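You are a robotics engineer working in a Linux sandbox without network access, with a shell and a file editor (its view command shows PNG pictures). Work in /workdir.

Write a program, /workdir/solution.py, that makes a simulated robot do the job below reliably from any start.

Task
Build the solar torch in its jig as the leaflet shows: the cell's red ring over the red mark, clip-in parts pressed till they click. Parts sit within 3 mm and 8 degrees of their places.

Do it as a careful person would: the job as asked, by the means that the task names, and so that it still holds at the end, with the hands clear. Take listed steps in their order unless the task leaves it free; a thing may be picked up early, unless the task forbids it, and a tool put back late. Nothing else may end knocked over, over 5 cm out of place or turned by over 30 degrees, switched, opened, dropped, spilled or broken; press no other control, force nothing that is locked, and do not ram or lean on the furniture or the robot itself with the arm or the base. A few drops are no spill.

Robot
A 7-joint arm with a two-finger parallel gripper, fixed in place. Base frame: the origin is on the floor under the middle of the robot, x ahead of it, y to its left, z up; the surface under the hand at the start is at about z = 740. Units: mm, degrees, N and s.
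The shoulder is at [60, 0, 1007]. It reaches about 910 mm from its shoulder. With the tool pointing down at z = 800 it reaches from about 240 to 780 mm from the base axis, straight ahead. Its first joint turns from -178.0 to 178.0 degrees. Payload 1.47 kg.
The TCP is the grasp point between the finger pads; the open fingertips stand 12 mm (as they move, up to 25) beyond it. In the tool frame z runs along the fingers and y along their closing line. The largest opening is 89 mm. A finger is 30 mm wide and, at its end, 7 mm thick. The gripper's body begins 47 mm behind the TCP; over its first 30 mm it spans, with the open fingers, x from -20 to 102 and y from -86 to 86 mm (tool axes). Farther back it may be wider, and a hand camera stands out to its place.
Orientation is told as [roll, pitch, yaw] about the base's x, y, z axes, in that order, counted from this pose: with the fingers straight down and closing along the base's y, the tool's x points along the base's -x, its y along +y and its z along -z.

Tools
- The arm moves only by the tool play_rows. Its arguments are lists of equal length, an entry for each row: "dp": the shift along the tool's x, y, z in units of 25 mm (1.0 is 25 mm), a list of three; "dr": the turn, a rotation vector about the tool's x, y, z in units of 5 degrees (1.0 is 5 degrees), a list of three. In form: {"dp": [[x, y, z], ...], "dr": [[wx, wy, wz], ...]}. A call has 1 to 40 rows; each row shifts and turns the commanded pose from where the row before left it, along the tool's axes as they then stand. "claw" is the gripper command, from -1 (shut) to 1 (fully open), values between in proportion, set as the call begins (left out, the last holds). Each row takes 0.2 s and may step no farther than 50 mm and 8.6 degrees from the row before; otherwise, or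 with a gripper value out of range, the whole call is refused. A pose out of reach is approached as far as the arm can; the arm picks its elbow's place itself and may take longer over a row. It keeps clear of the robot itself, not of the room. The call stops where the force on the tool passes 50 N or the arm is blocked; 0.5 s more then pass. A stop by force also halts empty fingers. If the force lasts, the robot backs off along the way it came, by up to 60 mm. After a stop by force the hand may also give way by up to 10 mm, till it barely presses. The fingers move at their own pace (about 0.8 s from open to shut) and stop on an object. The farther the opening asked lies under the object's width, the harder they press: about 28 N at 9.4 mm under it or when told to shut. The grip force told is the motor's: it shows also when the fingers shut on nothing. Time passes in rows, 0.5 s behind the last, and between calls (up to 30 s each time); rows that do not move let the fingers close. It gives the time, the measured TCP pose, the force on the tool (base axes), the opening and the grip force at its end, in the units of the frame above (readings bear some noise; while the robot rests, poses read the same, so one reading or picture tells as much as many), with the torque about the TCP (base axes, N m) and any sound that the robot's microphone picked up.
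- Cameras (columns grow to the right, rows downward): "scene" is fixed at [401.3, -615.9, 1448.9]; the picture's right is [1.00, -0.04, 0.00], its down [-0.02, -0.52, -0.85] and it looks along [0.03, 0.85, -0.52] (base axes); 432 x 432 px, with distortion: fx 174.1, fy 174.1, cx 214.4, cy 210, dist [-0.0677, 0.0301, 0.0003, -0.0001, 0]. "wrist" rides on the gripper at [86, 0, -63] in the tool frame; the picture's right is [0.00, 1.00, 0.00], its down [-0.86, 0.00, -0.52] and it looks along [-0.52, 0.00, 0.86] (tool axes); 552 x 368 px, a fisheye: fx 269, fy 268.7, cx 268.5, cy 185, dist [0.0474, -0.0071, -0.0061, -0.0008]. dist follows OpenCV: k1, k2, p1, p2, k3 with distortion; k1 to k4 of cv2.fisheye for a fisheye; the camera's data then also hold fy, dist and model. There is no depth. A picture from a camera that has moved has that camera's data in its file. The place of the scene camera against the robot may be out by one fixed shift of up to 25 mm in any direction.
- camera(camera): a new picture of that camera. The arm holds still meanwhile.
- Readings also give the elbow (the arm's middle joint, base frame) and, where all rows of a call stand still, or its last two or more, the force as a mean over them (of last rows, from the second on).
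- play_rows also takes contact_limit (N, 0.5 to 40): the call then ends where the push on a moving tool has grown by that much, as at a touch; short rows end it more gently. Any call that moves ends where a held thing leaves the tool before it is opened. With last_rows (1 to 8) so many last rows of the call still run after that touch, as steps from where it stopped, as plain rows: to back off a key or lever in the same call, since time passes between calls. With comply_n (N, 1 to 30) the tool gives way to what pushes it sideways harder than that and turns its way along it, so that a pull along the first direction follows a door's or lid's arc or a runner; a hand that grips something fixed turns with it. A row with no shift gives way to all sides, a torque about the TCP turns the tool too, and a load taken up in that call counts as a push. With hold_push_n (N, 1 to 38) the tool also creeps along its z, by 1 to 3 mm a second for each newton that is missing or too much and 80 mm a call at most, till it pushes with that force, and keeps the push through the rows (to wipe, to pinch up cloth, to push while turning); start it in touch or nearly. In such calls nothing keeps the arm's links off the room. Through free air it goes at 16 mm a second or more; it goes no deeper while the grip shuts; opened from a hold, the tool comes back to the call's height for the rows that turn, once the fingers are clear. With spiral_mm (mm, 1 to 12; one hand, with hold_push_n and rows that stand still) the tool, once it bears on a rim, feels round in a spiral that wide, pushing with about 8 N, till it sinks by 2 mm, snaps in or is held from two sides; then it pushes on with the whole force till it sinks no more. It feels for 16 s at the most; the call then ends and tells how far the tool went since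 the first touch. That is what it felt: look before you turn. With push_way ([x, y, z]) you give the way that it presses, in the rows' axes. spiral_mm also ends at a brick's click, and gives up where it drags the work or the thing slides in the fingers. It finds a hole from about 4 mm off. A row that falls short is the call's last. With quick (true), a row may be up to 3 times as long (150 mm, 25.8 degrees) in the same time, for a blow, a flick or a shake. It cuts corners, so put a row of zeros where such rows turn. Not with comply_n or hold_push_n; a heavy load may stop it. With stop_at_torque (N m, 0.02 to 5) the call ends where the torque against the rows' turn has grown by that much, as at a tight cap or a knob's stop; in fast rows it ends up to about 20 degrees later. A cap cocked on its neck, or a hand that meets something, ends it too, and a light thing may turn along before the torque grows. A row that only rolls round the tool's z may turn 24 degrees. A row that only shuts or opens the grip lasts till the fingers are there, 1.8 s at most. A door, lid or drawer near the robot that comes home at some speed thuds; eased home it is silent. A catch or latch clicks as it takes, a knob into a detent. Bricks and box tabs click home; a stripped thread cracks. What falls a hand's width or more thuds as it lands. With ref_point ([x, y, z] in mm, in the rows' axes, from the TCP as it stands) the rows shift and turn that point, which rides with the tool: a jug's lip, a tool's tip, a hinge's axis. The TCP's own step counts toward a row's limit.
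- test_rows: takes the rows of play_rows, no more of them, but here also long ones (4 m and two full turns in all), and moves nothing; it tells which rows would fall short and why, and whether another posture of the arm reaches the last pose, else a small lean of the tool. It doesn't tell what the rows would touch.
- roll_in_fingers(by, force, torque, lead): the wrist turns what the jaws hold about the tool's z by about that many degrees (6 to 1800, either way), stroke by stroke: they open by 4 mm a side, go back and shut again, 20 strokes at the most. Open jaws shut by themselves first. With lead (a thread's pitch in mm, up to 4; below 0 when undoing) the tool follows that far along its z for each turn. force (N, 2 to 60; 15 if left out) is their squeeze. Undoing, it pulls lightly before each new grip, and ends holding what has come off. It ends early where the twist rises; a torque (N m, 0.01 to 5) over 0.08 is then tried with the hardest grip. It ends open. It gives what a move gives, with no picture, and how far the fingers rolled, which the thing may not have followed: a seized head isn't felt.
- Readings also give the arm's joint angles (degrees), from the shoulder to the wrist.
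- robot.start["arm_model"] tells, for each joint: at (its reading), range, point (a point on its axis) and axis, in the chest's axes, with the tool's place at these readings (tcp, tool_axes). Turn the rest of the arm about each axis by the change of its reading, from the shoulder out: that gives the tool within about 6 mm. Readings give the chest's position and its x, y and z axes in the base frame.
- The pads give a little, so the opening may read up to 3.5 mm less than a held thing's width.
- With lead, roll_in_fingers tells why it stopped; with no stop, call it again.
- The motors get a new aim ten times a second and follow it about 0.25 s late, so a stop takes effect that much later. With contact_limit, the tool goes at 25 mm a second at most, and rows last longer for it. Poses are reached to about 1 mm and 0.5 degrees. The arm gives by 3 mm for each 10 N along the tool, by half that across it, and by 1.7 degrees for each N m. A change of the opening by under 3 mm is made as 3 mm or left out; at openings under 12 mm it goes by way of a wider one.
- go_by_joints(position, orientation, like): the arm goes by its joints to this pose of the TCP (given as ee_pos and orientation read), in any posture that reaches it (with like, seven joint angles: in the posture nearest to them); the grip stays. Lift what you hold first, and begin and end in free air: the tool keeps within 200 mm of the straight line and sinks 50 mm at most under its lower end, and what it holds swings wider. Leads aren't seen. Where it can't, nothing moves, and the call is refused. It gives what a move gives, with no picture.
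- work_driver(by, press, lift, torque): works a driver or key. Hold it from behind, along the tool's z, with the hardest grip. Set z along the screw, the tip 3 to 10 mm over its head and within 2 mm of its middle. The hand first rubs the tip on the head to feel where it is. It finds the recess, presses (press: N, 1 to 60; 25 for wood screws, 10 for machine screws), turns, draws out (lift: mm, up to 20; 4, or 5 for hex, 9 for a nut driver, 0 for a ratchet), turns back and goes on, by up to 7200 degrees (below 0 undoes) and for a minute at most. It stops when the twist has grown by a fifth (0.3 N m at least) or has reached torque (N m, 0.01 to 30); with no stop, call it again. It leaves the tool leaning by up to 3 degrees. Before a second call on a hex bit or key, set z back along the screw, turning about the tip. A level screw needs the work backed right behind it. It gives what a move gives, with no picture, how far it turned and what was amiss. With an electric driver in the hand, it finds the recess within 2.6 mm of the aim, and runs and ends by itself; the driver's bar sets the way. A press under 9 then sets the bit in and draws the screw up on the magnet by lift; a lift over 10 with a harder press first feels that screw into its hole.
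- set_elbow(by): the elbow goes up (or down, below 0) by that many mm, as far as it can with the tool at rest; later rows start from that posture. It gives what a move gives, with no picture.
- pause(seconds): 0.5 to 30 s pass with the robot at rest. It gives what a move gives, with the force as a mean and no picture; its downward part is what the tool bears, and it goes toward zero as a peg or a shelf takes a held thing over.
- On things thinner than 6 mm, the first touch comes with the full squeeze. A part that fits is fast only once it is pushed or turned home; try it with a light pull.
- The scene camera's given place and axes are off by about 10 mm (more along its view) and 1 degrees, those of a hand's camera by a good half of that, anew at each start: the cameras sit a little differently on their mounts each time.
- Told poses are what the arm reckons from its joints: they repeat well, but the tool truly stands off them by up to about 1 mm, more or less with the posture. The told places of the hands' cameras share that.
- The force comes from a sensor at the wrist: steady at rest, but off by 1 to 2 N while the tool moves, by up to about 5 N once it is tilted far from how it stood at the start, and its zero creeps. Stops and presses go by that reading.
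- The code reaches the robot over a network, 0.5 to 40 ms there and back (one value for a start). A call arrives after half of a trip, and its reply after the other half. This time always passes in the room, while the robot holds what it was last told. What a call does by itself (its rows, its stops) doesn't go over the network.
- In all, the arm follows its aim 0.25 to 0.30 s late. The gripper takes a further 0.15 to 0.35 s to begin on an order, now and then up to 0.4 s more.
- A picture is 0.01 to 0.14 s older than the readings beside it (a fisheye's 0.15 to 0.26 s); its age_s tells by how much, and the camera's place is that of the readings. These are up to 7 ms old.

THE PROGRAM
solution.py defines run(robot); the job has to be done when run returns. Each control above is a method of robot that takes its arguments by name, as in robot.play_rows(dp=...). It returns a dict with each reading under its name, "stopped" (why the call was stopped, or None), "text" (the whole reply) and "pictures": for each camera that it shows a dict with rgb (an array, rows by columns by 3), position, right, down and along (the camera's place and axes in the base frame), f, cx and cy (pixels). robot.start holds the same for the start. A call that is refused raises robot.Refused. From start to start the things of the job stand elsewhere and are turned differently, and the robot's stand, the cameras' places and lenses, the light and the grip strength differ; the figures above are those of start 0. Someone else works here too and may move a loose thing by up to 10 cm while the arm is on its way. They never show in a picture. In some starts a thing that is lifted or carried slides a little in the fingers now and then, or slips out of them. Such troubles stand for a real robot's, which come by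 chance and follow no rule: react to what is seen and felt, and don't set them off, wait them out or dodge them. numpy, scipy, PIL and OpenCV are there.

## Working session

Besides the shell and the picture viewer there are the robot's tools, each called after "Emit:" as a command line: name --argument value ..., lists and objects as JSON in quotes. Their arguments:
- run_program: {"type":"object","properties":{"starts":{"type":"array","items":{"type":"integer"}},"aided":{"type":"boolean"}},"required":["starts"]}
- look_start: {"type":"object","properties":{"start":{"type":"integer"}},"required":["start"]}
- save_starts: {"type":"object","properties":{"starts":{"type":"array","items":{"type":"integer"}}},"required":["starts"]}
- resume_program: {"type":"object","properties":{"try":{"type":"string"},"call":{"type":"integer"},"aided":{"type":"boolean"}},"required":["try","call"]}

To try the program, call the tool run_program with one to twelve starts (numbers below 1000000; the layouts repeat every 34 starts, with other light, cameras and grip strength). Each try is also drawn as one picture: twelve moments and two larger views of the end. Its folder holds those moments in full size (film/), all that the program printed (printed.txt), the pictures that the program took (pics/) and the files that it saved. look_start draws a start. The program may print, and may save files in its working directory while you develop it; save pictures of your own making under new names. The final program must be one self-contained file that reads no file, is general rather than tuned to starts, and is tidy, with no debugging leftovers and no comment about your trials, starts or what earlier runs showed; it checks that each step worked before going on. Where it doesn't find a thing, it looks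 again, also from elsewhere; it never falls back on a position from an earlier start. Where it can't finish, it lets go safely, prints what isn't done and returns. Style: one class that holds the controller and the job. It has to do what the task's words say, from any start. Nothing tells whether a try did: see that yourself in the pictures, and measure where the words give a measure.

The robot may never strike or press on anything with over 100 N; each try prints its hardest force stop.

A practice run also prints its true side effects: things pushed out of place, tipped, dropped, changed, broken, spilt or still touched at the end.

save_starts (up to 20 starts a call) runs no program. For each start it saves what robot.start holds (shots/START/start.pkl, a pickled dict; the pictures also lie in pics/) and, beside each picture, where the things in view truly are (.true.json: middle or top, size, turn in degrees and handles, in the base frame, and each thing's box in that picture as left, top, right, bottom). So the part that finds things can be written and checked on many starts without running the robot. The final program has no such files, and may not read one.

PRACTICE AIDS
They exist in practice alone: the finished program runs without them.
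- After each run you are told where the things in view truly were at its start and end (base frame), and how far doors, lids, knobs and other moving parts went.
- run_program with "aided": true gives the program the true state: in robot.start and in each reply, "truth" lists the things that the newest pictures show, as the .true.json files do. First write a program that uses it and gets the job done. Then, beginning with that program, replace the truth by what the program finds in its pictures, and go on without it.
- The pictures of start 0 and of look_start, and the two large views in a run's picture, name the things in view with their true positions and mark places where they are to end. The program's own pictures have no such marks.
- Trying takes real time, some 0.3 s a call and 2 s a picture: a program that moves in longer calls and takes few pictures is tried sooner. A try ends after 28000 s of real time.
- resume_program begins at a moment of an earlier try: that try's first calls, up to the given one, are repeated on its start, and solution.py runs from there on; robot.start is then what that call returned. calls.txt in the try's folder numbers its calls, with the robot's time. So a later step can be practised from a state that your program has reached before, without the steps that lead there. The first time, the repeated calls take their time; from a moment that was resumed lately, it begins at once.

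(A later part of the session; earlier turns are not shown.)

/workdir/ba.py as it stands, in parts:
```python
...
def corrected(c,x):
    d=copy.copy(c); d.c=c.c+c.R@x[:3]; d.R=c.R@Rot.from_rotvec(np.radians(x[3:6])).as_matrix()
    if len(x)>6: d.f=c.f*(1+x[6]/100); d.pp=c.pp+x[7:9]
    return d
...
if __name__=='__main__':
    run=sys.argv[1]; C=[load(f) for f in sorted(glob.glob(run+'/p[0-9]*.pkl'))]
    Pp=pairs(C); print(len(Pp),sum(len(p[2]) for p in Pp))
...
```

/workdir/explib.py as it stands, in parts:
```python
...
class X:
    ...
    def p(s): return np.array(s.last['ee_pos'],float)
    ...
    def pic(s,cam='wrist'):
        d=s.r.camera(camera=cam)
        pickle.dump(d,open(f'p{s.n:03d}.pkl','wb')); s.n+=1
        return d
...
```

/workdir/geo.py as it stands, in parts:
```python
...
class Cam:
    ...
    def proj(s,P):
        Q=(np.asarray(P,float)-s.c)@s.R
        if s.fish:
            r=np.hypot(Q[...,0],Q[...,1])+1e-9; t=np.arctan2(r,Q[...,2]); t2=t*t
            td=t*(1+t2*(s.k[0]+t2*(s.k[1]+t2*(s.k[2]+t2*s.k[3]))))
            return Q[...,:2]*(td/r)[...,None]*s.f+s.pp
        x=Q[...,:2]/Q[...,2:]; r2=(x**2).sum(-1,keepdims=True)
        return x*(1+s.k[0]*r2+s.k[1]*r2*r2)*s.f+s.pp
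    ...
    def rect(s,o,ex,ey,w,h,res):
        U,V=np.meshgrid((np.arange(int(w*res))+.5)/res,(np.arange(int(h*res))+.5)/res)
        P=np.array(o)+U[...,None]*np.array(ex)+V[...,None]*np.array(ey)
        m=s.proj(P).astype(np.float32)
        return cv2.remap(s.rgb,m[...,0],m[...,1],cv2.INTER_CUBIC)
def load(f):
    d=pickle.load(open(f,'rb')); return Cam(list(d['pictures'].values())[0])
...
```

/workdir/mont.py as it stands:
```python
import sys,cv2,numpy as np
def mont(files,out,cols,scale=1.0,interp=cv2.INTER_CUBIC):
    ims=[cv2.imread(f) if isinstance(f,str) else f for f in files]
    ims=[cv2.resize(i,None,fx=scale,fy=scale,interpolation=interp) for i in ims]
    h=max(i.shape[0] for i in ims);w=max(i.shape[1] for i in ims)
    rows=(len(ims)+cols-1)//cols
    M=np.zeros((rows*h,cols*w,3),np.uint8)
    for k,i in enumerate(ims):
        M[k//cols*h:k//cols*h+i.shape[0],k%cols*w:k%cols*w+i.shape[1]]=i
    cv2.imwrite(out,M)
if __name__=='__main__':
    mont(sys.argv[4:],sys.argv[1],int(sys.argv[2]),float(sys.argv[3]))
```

```bash
cd /workdir && tail -n +12 runs/007_start6/printed.txt | grep -v -e chest -e elbow -e 'joint' | cut -c1-400 | head -90
```

```text
yawto [600.  50. 850.] 120 0 -> [600.2, 49.7, 850.8] [0.0, 0.2, 120.0] [0.0, -0.1, -0.1] None [0.5, 21.4, 5.3, 109.1, -2.7, 49.6, 67.1]
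c 7.5 [600.2, 49.7, 850.8] [0.0, 0.2, 120.0] [0.0, -0.1, -0.1] (array([643. , -25.7, 914.3]), 0.179, array([-0.2549,  0.4448, -0.8586]))
c pause 8.5 [600.2, 49.8, 850.7] [0.0, 0.2, 120.0] [0.0, 0.1, -0.1] (array([643. , -25.6, 914.2]), 0.187, array([-0.2552,  0.4447, -0.8586]))
c pause 9.5 [600.2, 49.8, 850.7] [0.0, 0.2, 120.0] [0.2, -0.3, 0.0] (array([643. , -25.6, 914.2]), 0.196, array([-0.2552,  0.4447, -0.8586]))
c pause 10.6 [600.2, 49.8, 850.7] [0.0, 0.2, 120.0] [0.2, -0.2, -0.3] (array([643. , -25.6, 914.2]), 0.194, array([-0.2552,  0.4447, -0.8586]))
time: 10.6
ee_pos: [600.2, 49.8, 850.7]
orientation: [0.0, 0.2, 120.0]
force: [0.2, -0.2, -0.3]
mean force: [0.12, -0.11, -0.13]
wrist_torque: [0.03, 0.03, 0.0]
finger_gap: 88.7
finger_force: 0.2
zero 12.2 [599.5, 50.7, 849.7] [0.0, 0.1, 120.0] [0.1, -0.2, -0.1] None
zero 13.0 [599.6, 50.6, 849.8] [0.0, 0.2, 120.0] [0.0, -0.1, 0.0] None
yawto [600.   0. 850.] 90 0 -> [600.3, -0.2, 849.8] [-0.1, -0.3, 89.8] [0.1, -0.4, -0.4] None [0.7, 21.0, -0.9, 109.8, 0.8, 49.1, 89.6]
pause 15.4 [600.4, -0.1, 850.1] [-0.1, -0.2, 89.9] [0.3, -0.1, -0.3] None
step [0.3, 0, 0] 16.1 [600.4, -0.1, 850.0] [-0.1, -0.2, 89.9] [0.2, 0.1, -0.1] None
step [0.3, 0, 0] 16.9 [600.4, -1.1, 849.9] [-0.1, -0.2, 89.9] [0.3, -0.2, 0.3] None
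step [0.3, 0, 0] 17.7 [600.0, -1.3, 850.1] [-0.1, -0.2, 89.9] [0.1, -0.1, -0.2] None
step [-0.3, 0, 0] 18.5 [600.0, -1.3, 850.1] [-0.1, -0.2, 89.9] [0.0, -0.2, -0.2] None
step [-0.3, 0, 0] 19.3 [600.0, -1.3, 850.1] [-0.1, -0.2, 89.9] [0.2, 0.0, -0.3] None
step [-0.3, 0, 0] 20.1 [600.3, -0.3, 850.0] [-0.1, -0.2, 89.9] [0.0, 0.1, -0.2] None
step [0, 0.3, 0] 20.9 [600.1, -0.1, 850.3] [-0.1, -0.2, 89.9] [0.3, -0.2, -0.1] None
step [0, 0.3, 0] 21.6 [600.1, -0.1, 850.2] [-0.1, -0.2, 89.9] [0.1, 0.0, -0.2] None
step [0, 0.3, 0] 22.4 [599.4, -0.8, 850.2] [-0.1, -0.2, 89.9] [0.1, -0.3, -0.3] None
step [0, -0.3, 0] 23.2 [599.4, -0.4, 850.1] [-0.1, -0.2, 89.9] [0.1, -0.1, -0.1] None
step [0, -0.3, 0] 24.0 [599.4, -0.5, 850.1] [-0.1, -0.2, 89.9] [0.3, -0.2, 0.0] None
step [0, -0.3, 0] 24.8 [600.3, 0.3, 850.0] [-0.1, -0.2, 89.9] [0.2, -0.2, -0.2] None
step [0, 0, 0.3] 25.6 [600.4, 0.1, 850.1] [-0.1, -0.2, 89.9] [0.2, -0.1, -0.3] None
step [0, 0, 0.3] 26.3 [600.2, 0.0, 849.2] [-0.1, -0.2, 89.9] [0.0, -0.3, -0.1] None
step [0, 0, -0.3] 27.1 [600.3, 0.0, 849.4] [-0.1, -0.2, 89.9] [0.2, -0.2, -0.2] None
step [0, 0, -0.3] 27.9 [600.1, -0.1, 850.4] [-0.1, -0.2, 89.9] [0.1, -0.1, -0.2] None
step [2, 0, 0] 28.7 [600.2, -2.4, 850.4] [-0.1, -0.2, 89.9] [0.1, -0.5, -0.1] None
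step [-2, 0, 0] 29.5 [600.0, 0.1, 850.5] [-0.1, -0.2, 89.9] [0.3, -0.1, -0.1] None
step [0, 2, 0] 30.3 [598.4, -0.2, 850.3] [-0.1, -0.2, 89.9] [0.1, -0.1, -0.3] None
step [0, -2, 0] 31.0 [599.8, -0.2, 850.4] [-0.1, -0.2, 89.9] [0.1, -0.2, -0.2] None
step [0, 0, 5] 31.8 [600.0, -0.4, 844.8] [-0.1, -0.2, 89.9] [0.3, -0.3, -0.1] None
step [0, 0, -5] 32.6 [599.7, -0.4, 850.1] [-0.1, -0.2, 89.9] [0.3, -0.3, -0.1] None
big 33.6 [600.8, -74.4, 849.7] [-0.1, -0.3, 90.0] [0.6, -0.3, -0.2] None
big back 34.6 [600.2, -0.6, 850.2] [-0.1, -0.2, 89.8] [0.2, -0.6, -0.1] None
big 35.6 [600.6, -74.1, 850.0] [-0.1, -0.4, 90.0] [0.2, 0.3, -0.3] None
big back 36.5 [600.4, -1.0, 850.3] [-0.1, -0.1, 89.8] [0.7, -0.5, -0.3] None
big 37.5 [600.3, -75.0, 849.5] [-0.1, -0.4, 90.0] [0.6, 0.1, -0.6] None
big back 38.5 [600.3, -1.3, 850.3] [-0.1, -0.1, 89.8] [-0.2, -0.4, -0.2] None
big+0 39.9 [600.3, -75.6, 849.7] [-0.1, -0.2, 89.9] [0.3, -0.2, -0.2] None
big back+0 41.3 [600.0, -0.1, 850.0] [-0.1, -0.2, 89.9] [0.4, -0.3, -0.1] None
big+0 42.7 [600.0, -75.7, 849.8] [-0.1, -0.2, 89.9] [0.3, -0.1, -0.1] None
big back+0 44.0 [600.1, -0.1, 849.7] [-0.1, -0.2, 89.9] [0.2, -0.4, -0.1] None
{'stopped': None, 'text': 'every row is in reach', 'every row is in reach': '', 'truth': [{'name': 'green torch shell', 'centre': [487.0, 147.0, 751.0], 'size': [166.0, 54.0, 30.0], 'yaw': -14.0, 'tilt': 4, 'foot_top_z': [731.0, 772.0]}, {'name': 'switch board', 'centre': [724.0, -14.0, 769.0], 'size': [31.0, 27.0, 14.0], 'yaw': -93.0, 'tilt': 0, 'foot_top_z': [762.0, 777.0]}, {'name': 'reflector 
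{'stopped': None, 'text': 'every row is in reach', 'every row is in reach': '', 'truth': [{'name': 'green torch shell', 'centre': [487.0, 147.0, 751.0], 'size': [166.0, 54.0, 30.0], 'yaw': -14.0, 'tilt': 4, 'foot_top_z': [731.0, 772.0]}, {'name': 'switch board', 'centre': [724.0, -14.0, 769.0], 'size': [31.0, 27.0, 14.0], 'yaw': -93.0, 'tilt': 0, 'foot_top_z': [762.0, 777.0]}, {'name': 'reflector 
yawto [450.   0. 800.] 90 0 -> [449.9, -0.1, 800.6] [-0.2, -0.2, 89.9] [0.4, 0.1, 0.0] None [1.4, 2.7, -1.5, 145.5, 0.6, 31.6, 89.5]
shut 47.4 [449.9, -0.3, 800.5] [0.0, -0.1, 89.9] [0.2, -0.3, -0.2] None
touch 49.8 [450.0, -0.2, 764.3] [0.0, -0.1, 89.9] [0.5, -0.2, 0.6] None
pause 50.8 [450.0, -0.2, 764.4] [0.0, -0.1, 89.9] [0.4, 0.0, 0.4] None
pause 51.8 [449.9, -0.2, 764.4] [0.0, -0.1, 89.9] [0.4, 0.1, 0.5] None
zero 52.6 [449.9, -0.2, 764.4] [0.0, -0.1, 89.9] [0.4, -0.2, 0.5] None
zero 53.4 [449.9, -0.2, 764.4] [0.0, -0.1, 89.9] [0.2, -0.1, 0.2] None
down1 54.2 [450.0, -0.2, 764.3] [0.0, -0.1, 89.9] [-0.4, -0.1, 2.7] None
down1 55.0 [450.0, -0.2, 764.3] [0.0, 0.0, 89.9] [-1.6, 0.0, 5.2] None
down1 55.8 [450.0, -0.2, 764.3] [0.0, 0.0, 89.9] [-2.7, -0.2, 7.9] None
down1 56.5 [450.0, -0.2, 764.3] [0.0, 0.0, 89.9] [-3.8, -0.1, 10.2] None
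up1 57.3 [450.0, -0.2, 764.3] [0.0, 0.0, 89.9] [-2.7, -0.1, 7.6] None
up1 58.1 [450.0, -0.2, 764.3] [0.0, 0.0, 89.9] [-1.9, -0.1, 5.6] None
up1 58.9 [450.0, -0.2, 764.3] [0.0, 0.0, 89.9] [-0.8, -0.2, 3.4] None
up1 59.7 [449.9, -0.2, 764.4] [0.0, -0.1, 89.9] [0.2, 0.1, 0.6] None
up1 60.5 [449.6, -0.3, 765.6] [0.0, -0.1, 89.9] [0.4, -0.2, -0.1] None
up1 61.2 [449.8, -0.3, 766.6] [0.0, -0.1, 89.9] [0.2, -0.1, 0.0] None
up1 62.0 [450.0, -0.2, 767.5] [0.0, -0.1, 89.9] [0.2, 0.0, 0.0] None
up1 62.8 [450.0, -0.2, 768.6] [0.0, -0.1, 89.9] [0.2, -0.2, -0.3] None
up1 63.6 [450.1, -0.4, 769.7] [0.0, -0.1, 89.9] [0.1, -0.2, -0.1] None
up1 64.4 [449.9, -0.2, 770.7] [0.0, -0.1, 89.9] [0.3, -0.2, -0.2] None
touch slow 67.7 [449.9, -0.4, 764.4] [0.0, -0.1, 89.9] [0.5, 0.0, 0.5] None
time: 67.7
ee_pos: [449.9, -0.4, 764.4]
orientation: [0.0, -0.1, 89.9]
force: [0.5, 0.0, 0.5]
wrist_torque: [-0.01, 0.06, -0.01]
finger_gap: 0.0
finger_force: 22.3
stopped in row 14: the force on the tool changed by as much as was asked; the commanded pose now lies on the row's line, as far along as the tool got
hold 70.3 [450.0, -0.3, 764.4] [0.0, 0.0, 89.9] [-5.7, -0.1, 14.9] None
time: 70.3
ee_pos: [450.0, -0.3, 764.4]
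orientation: [0.0, 0.0, 89.9]
force: [-5.7, -0.1, 14.9]
mean force: [-5.62, -0.12, 14.8]
wrist_torque: [-0.03, 0.2, -0.01]
finger_gap: 0.0
finger_force: 22.1
```

```bash
cd /workdir
cp runs/006_start6/solution.py solution.py && sed -i "s/        d=s.r.camera(camera=cam)/        import time; time.sleep(.5); d=s.r.camera(camera=cam); d['last']={k:v for k,v in s.last.items() if k not in('pictures','truth')}/; s/        print('yawto'.*/        pass/; s/print(x.last\['text'\]); //" solution.py explib.py && grep -n sleep solution.py
```

```text
26:        import time; time.sleep(.5); d=s.r.camera(camera=cam); d['last']={k:v for k,v in s.last.items() if k not in('pictures','truth')}
```

Emit:
run_program --starts '[6]'

```text
start 6: the program ran to its end; ended at 146 s after 125 calls; force stops 0; side effects: none; picture: runs/008_start6/film.png
truly, at the start (base frame, mm): green torch shell middle [487.0, 147.0, 751.0], turned -14.0 degrees; switch board middle [724.0, -14.0, 769.0], turned -93.0 degrees; reflector cup middle [610.0, -41.0, 753.0], turned 56.0 degrees; torch lens middle [711.0, -123.0, 766.0], turned -93.0 degrees; torch cell middle [682.0, 58.0, 758.0], turned 87.0 degrees; yellow torch shell middle [396.0, -161.0, 753.0], turned -174.0 degrees; narrow solar panel middle [729.0, 55.0, 764.0], turned -93.0 degrees; push button middle [641.0, -189.0, 745.0], turned 87.0 degrees; mirror disc middle [522.0, 286.0, 748.0], turned -90.0 degrees; lantern globe middle [522.0, 368.0, 777.0], turned -90.0 degrees; light bar middle [617.0, 305.0, 769.0], turned -90.0 degrees
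truly, at the end (base frame, mm): green torch shell middle [487.0, 147.0, 751.0], turned -14.0 degrees; switch board middle [724.0, -14.0, 769.0], turned -93.0 degrees; reflector cup middle [610.0, -41.0, 753.0], turned 56.0 degrees; torch lens middle [711.0, -123.0, 766.0], turned -93.0 degrees; torch cell middle [682.0, 58.0, 758.0], turned 87.0 degrees; yellow torch shell middle [410.0, -84.0, 753.0], turned -164.0 degrees; narrow solar panel middle [729.0, 55.0, 764.0], turned -93.0 degrees; push button middle [641.0, -189.0, 745.0], turned 87.0 degrees; torch parts holder middle [703.0, -19.0, 759.0], turned -93.0 degrees; torch leaflet middle [884.0, 42.0, 873.0], turned -92.0 degrees; thumb bolt middle [723.0, 302.0, 814.0], turned -90.0 degrees; mirror disc middle [522.0, 286.0, 748.0], turned -90.0 degrees; light bar middle [617.0, 305.0, 769.0], turned -90.0 degrees; relay middle [607.0, -329.0, 761.0], turned -90.0 degrees; capacitor middle [662.0, -329.0, 765.0], turned -90.0 degrees; blue terminal block middle [552.0, -329.0, 755.0], turned -90.0 degrees
time: 5.2
ee_pos: [500.3, -0.3, 950.2]
orientation: [0.1, 0.1, 90.1]
force: [0.1, 0.0, -0.1]
wrist_torque: [0.0, 0.02, 0.0]
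finger_gap: 88.7
finger_force: 0.0
joint angles: [3.4, -4.4, -3.4, 124.7, -0.4, 59.8, 90.2]
elbow: [90.1, -1.1, 1302.9]
chest position: [0.1, 0.1, 1007.0]
chest axes: [[1.0, 0.0, 0.0], [0.0, 1.0, 0.0], [0.0, 0.0, 1.0]]
```

```bash
cd /workdir && python3 ba.py runs/008_start6 2>/dev/null
```

```text
492 5683
[ 1.52 -3.11 -5.64 -0.43 -0.22 -0.19] 0.676540891428928
[ 2.07 -3.05 -6.16 -0.53 -0.36 -0.3 ] 0.5819888562921651
[ 2.14 -3.05 -6.22 -0.55 -0.38 -0.31] 0.5784043896265118
[ 2.07 -2.99 -6.46 -0.69 -0.73 -0.29  0.12 -1.79  0.72] 0.5696990827422028
[(730, 1), (731, 1), (732, 1), (733, 2), (734, 9), (735, 5), (736, 12), (737, 13), (738, 5), (739, 14), (740, 14), (741, 14), (742, 24), (743, 25), (744, 23), (745, 28), (746, 43), (747, 73), (748, 58), (749, 54), (750, 52), (751, 43), (752, 55), (753, 67), (754, 82), (755, 57), (756, 74), (757, 65), (758, 63), (759, 61), (760, 68), (761, 101), (762, 103), (763, 100), (764, 165), (765, 145), (766, 161), (767, 125), (768, 63), (769, 60), (770, 78), (771, 44), (772, 51), (773, 98), (774, 43), (775, 32), (776, 53), (777, 59), (778, 51), (779, 32), (780, 20), (781, 33), (782, 19), (783, 30), (784, 50), (785, 56), (786, 28), (787, 20), (788, 27)]
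```

```bash
cd /workdir && cat > meas.py <<'E'
from geo import *
from ba import corrected
from mont import mont
import glob
from scipy.spatial.transform import Rotation as Rot
def loadrun(run,x=None):
    if x is None: x=pickle.load(open(run+'/cal.pk','rb'))[0]
    return [corrected(load(f),x) for f in sorted(glob.glob(run+'/p[0-9]*.pkl'))]
def frame(p,yaw,pitch=0,roll=0):
    return np.array(p,float),Rot.from_euler('xyz',[roll,pitch,yaw],degrees=True).as_matrix()
def view(c,F,xr,yr,z,res,grid=10,gain=1,plane='xy',gamma=1):
    o,R=F
    a,b,n={'xy':(0,1,2),'xz':(0,2,1),'yz':(1,2,0)}[plane]
    im=c.rect(o+R[:,a]*xr[0]+R[:,b]*yr[1]+R[:,n]*z,R[:,a],-R[:,b],xr[1]-xr[0],yr[1]-yr[0],res)
    im=np.clip(255*(im/255.*gain)**gamma,0,255).astype(np.uint8)[...,::-1].copy()
    for x in range(int(np.ceil(xr[0]/grid))*grid,int(xr[1])+1,grid):
        u=int((x-xr[0])*res); cv2.putText(im,str(x),(u+2,12),0,.4,(0,255,255),1)
        for y in range(int(np.ceil(yr[0]/grid))*grid,int(yr[1])+1,grid):
            v=int((yr[1]-y)*res); cv2.drawMarker(im,(u,v),(255,0,255),cv2.MARKER_CROSS,5,1)
            cv2.putText(im,str(y),(2,v-2),0,.4,(0,255,255),1)
    return im
E
python3 -c "
from meas import *
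C=loadrun('runs/008_start6')
for i,c in enumerate(C): print(i,c.c.round(),end='; ')
F=frame([552,-12,740],-90)
mont([view(C[i],F,(-120,120),(-55,55),8,3.6) for i in (20,22,24,26,28,30,21,29)],'v/a.png',2)
"
```

```text
0 [420. 114. 873.]; 1 [474.  99. 874.]; 2 [526.  87. 873.]; 3 [421.  16. 843.]; 4 [494.  -2. 843.]; 5 [478. 146. 874.]; 6 [533. 132. 873.]; 7 [585. 119. 874.]; 8 [595. 117. 842.]; 9 [668.  98. 841.]; 10 [447. 205. 874.]; 11 [501. 192. 873.]; 12 [553. 179. 873.]; 13 [495. 291. 843.]; 14 [566. 275. 842.]; 15 [388. 173. 874.]; 16 [440. 159. 873.]; 17 [494. 147. 874.]; 18 [321. 190. 842.]; 19 [393. 172. 842.]; 20 [552. 101. 879.]; 21 [551.  31. 878.]; 22 [552. -39. 879.]; 23 [553. 119. 846.]; 24 [596.  53. 879.]; 25 [596. -18. 879.]; 26 [596. -89. 878.]; 27 [686. -18. 847.]; 28 [547.   8. 879.]; 29 [548. -61. 878.]; 30 [ 549. -132.  880.]; 31 [ 549. -152.  847.]; 32 [ 342. -205.  872.]; 33 [ 434. -206.  873.]; 34 [ 393. -298.  847.]; 35 [ 391. -164.  873.]; 36 [ 481. -164.  874.]; 37 [ 532. -165.  847.]; 38 [ 348. -118.  874.]; 39 [ 438. -117.  873.]; 40 [398. -26. 848.]; 41 [718. 102. 884.]; 42 [716.  34. 884.]; 43 [717. -43. 883.]; 44 [717. 142. 853.]; 45 [717.  53. 852.]; 46 [713.   5. 884.]; 47 [712. -63. 883.]; 48 [ 712. -140.  884.]; 49 [ 713. -145.  853.]; 50 [ 712. -234.  852.]; 51 [670.  41. 886.]; 52 [669. -28. 884.]; 53 [ 668. -105.  884.]; 54 [580. -49. 853.]; 55 [ 578. -138.  852.]; 56 [511. -29. 965.]; 57 [511. -29. 965.]; 58 [511. -29. 965.]; 59 [511. -29. 965.]; 
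```

View /workdir/v/a.png

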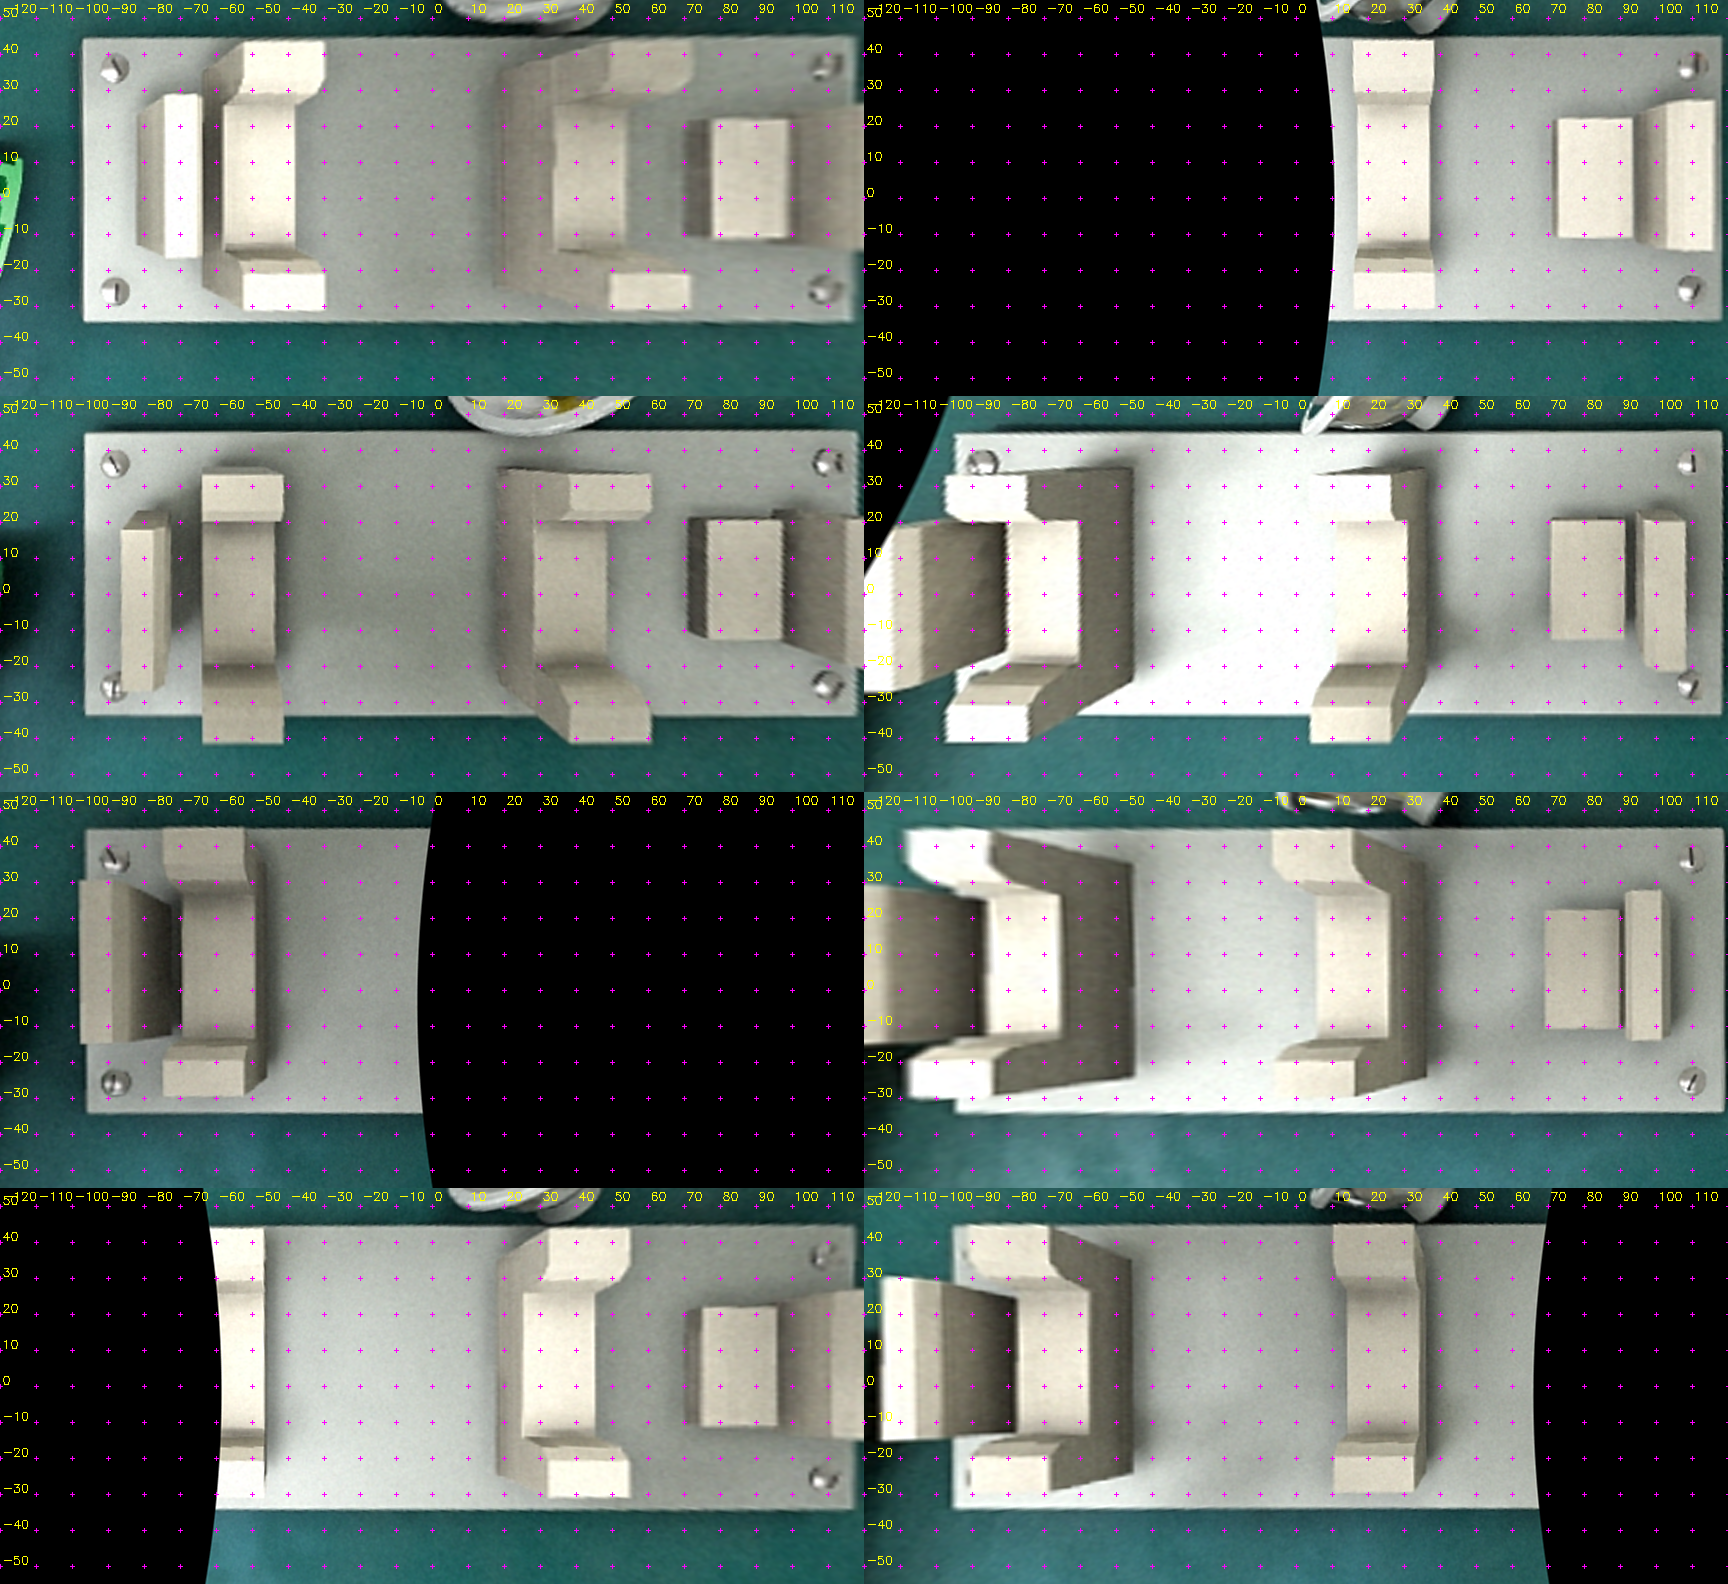

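```bash
cd /workdir && python3 -c "
from meas import *
C=loadrun('runs/008_start6')
o,R=frame([487,147,751],-14,-3.9); F=(o+R[:,2]*12,R)
mont([view(C[i],F,(-90,90),(-32,32),0,9,5,1.3,gamma=.8) for i in (15,1,17)],'v/a.png',1)
mont([view(C[i],F,(-90,90),(-32,32),0,9,5,1.3,gamma=.8) for i in (5,7,12)],'v/b.png',1)
"
```

```text
(no output)
```

View /workdir/v/a.png

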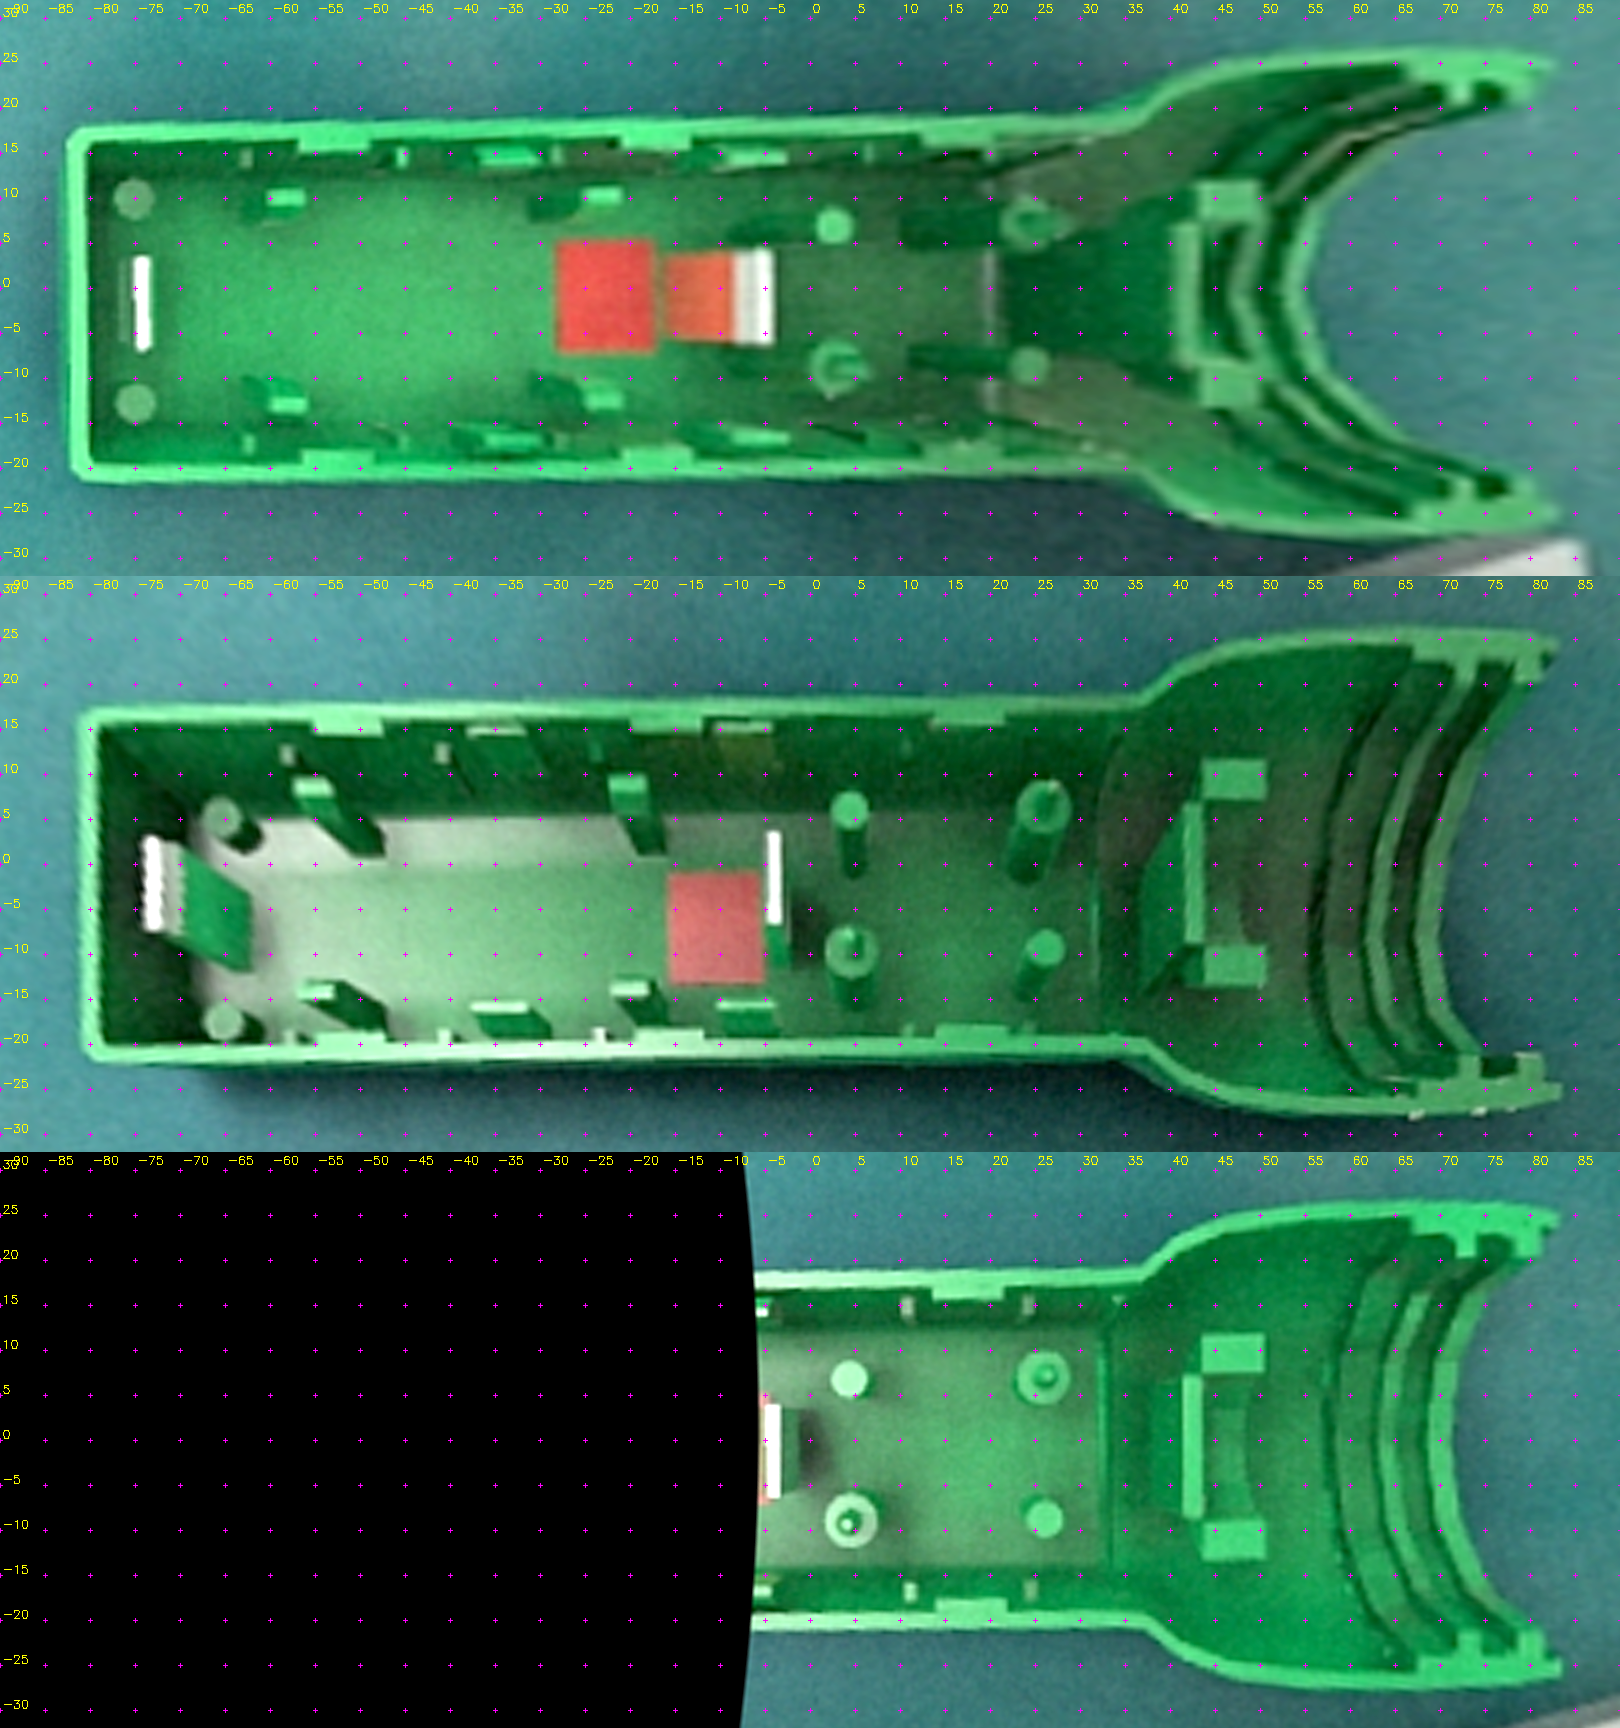

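View /workdir/v/b.png

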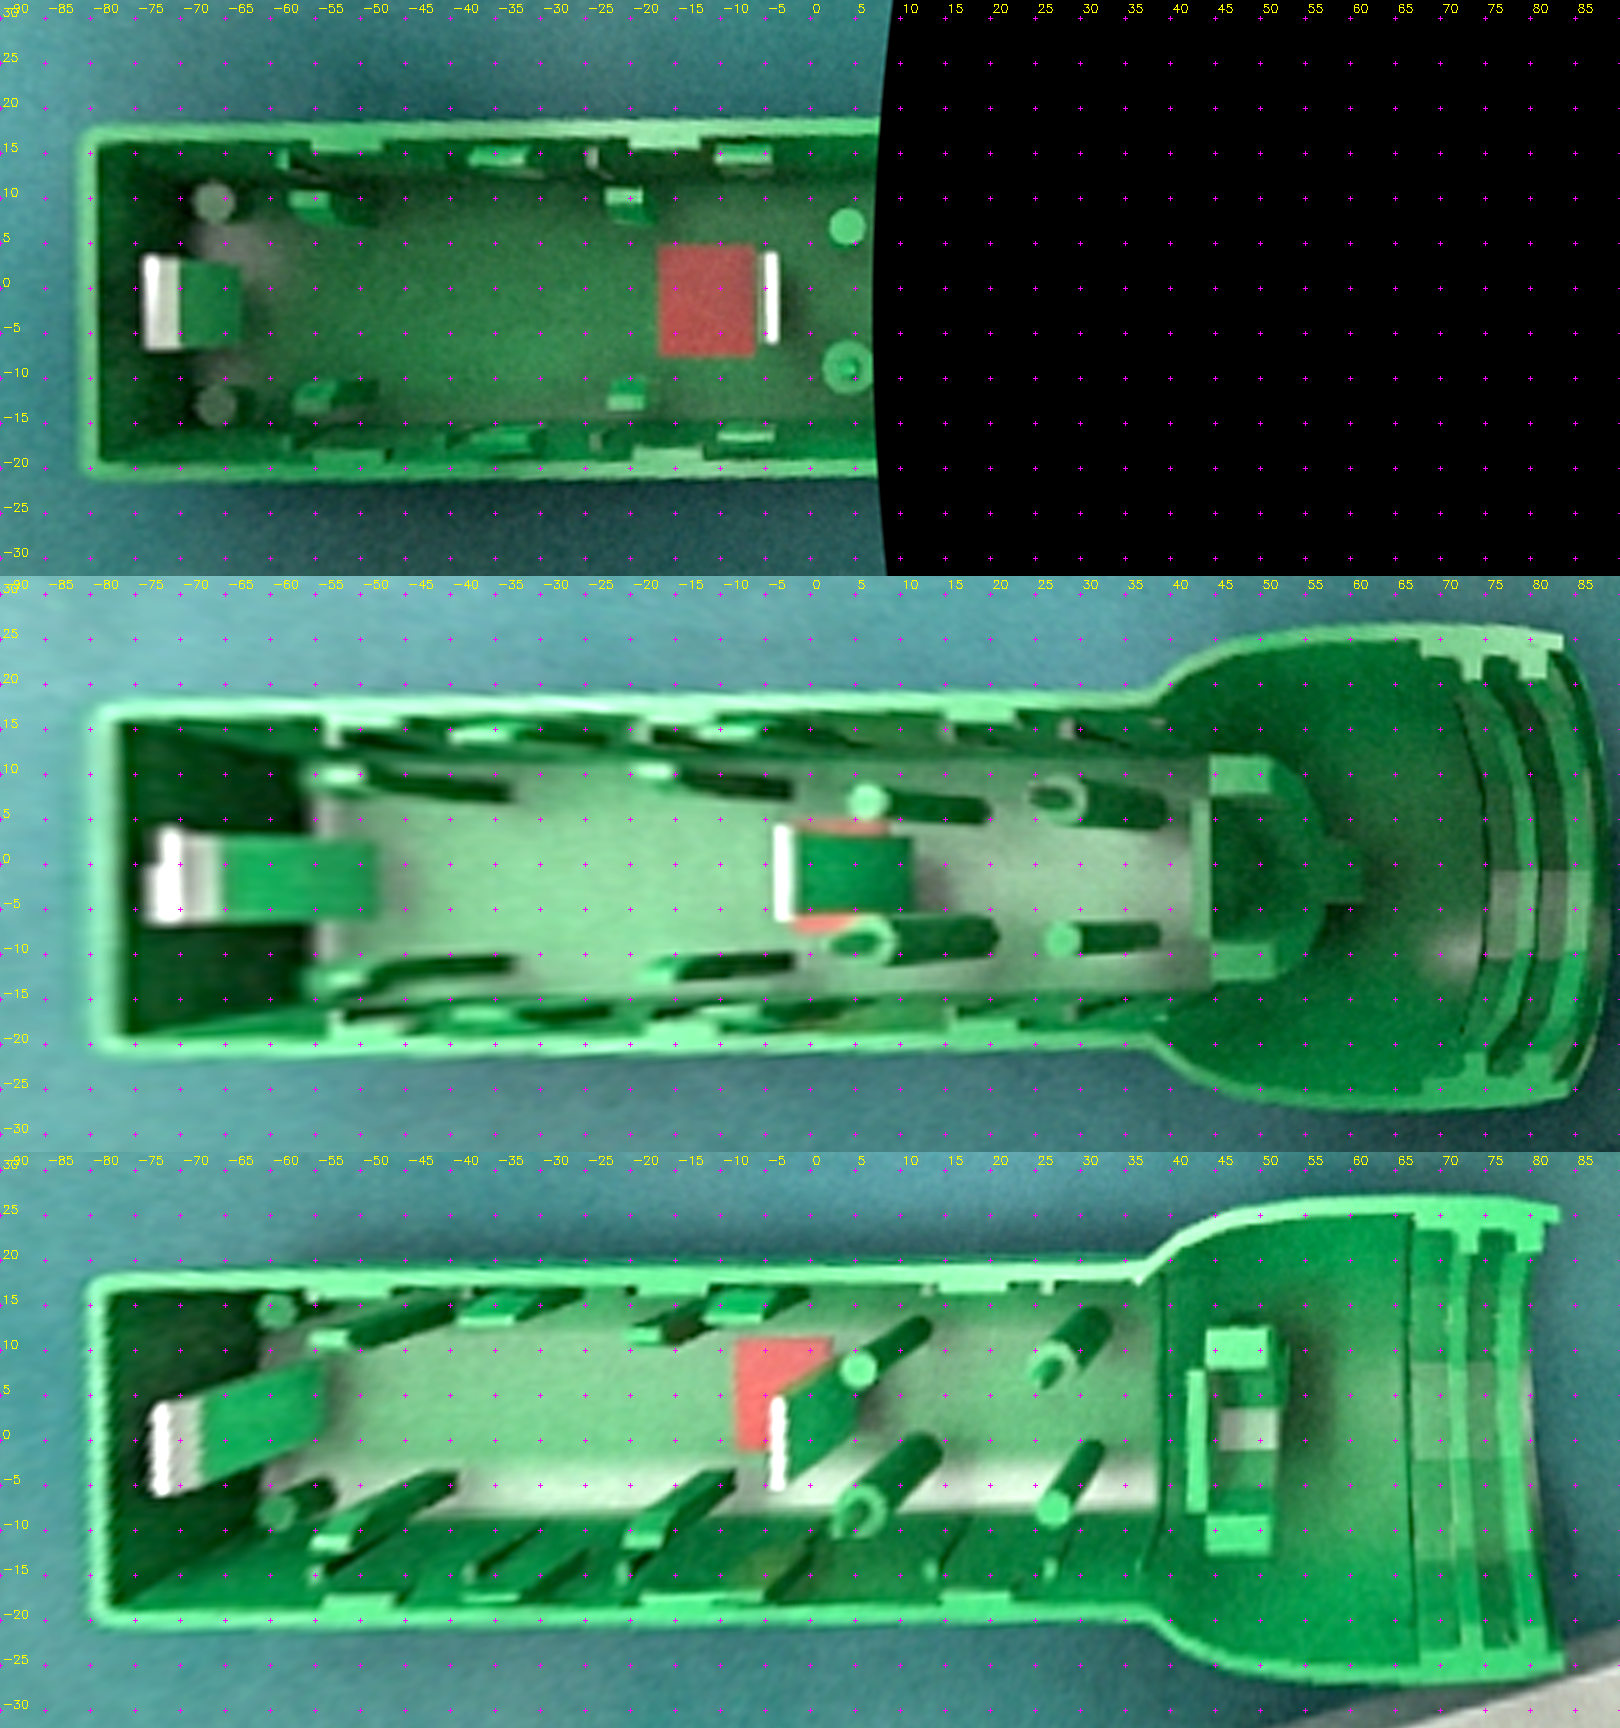

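```bash
cd /workdir && python3 -c "
from meas import *
C=loadrun('runs/008_start6')
F=frame([703,-19,740],-93.4)
mont([view(C[i],F,(-125,125),(-50,55),14,6,10) for i in (41,52,48)],'v/a.png',1)
def crop(c,P,w,h,s):
    u=c.proj(np.array(P,float)); return cv2.resize(cv2.getRectSubPix(c.rgb,(w,h),tuple(u)),None,fx=s,fy=s,interpolation=cv2.INTER_CUBIC)[...,::-1].copy()
mont([crop(C[i],[724,-14,769],110,100,3.6) for i in (42,47,52,44,49,54)]+[crop(C[i],[610,-41,753],160,144,2.5) for i in (21,25,26,27,29,52)]+[crop(C[i],[711,-123,766],140,126,2.85) for i in (43,48,55,50)],'v/b.png',4)
"
```

```text
(no output)
```

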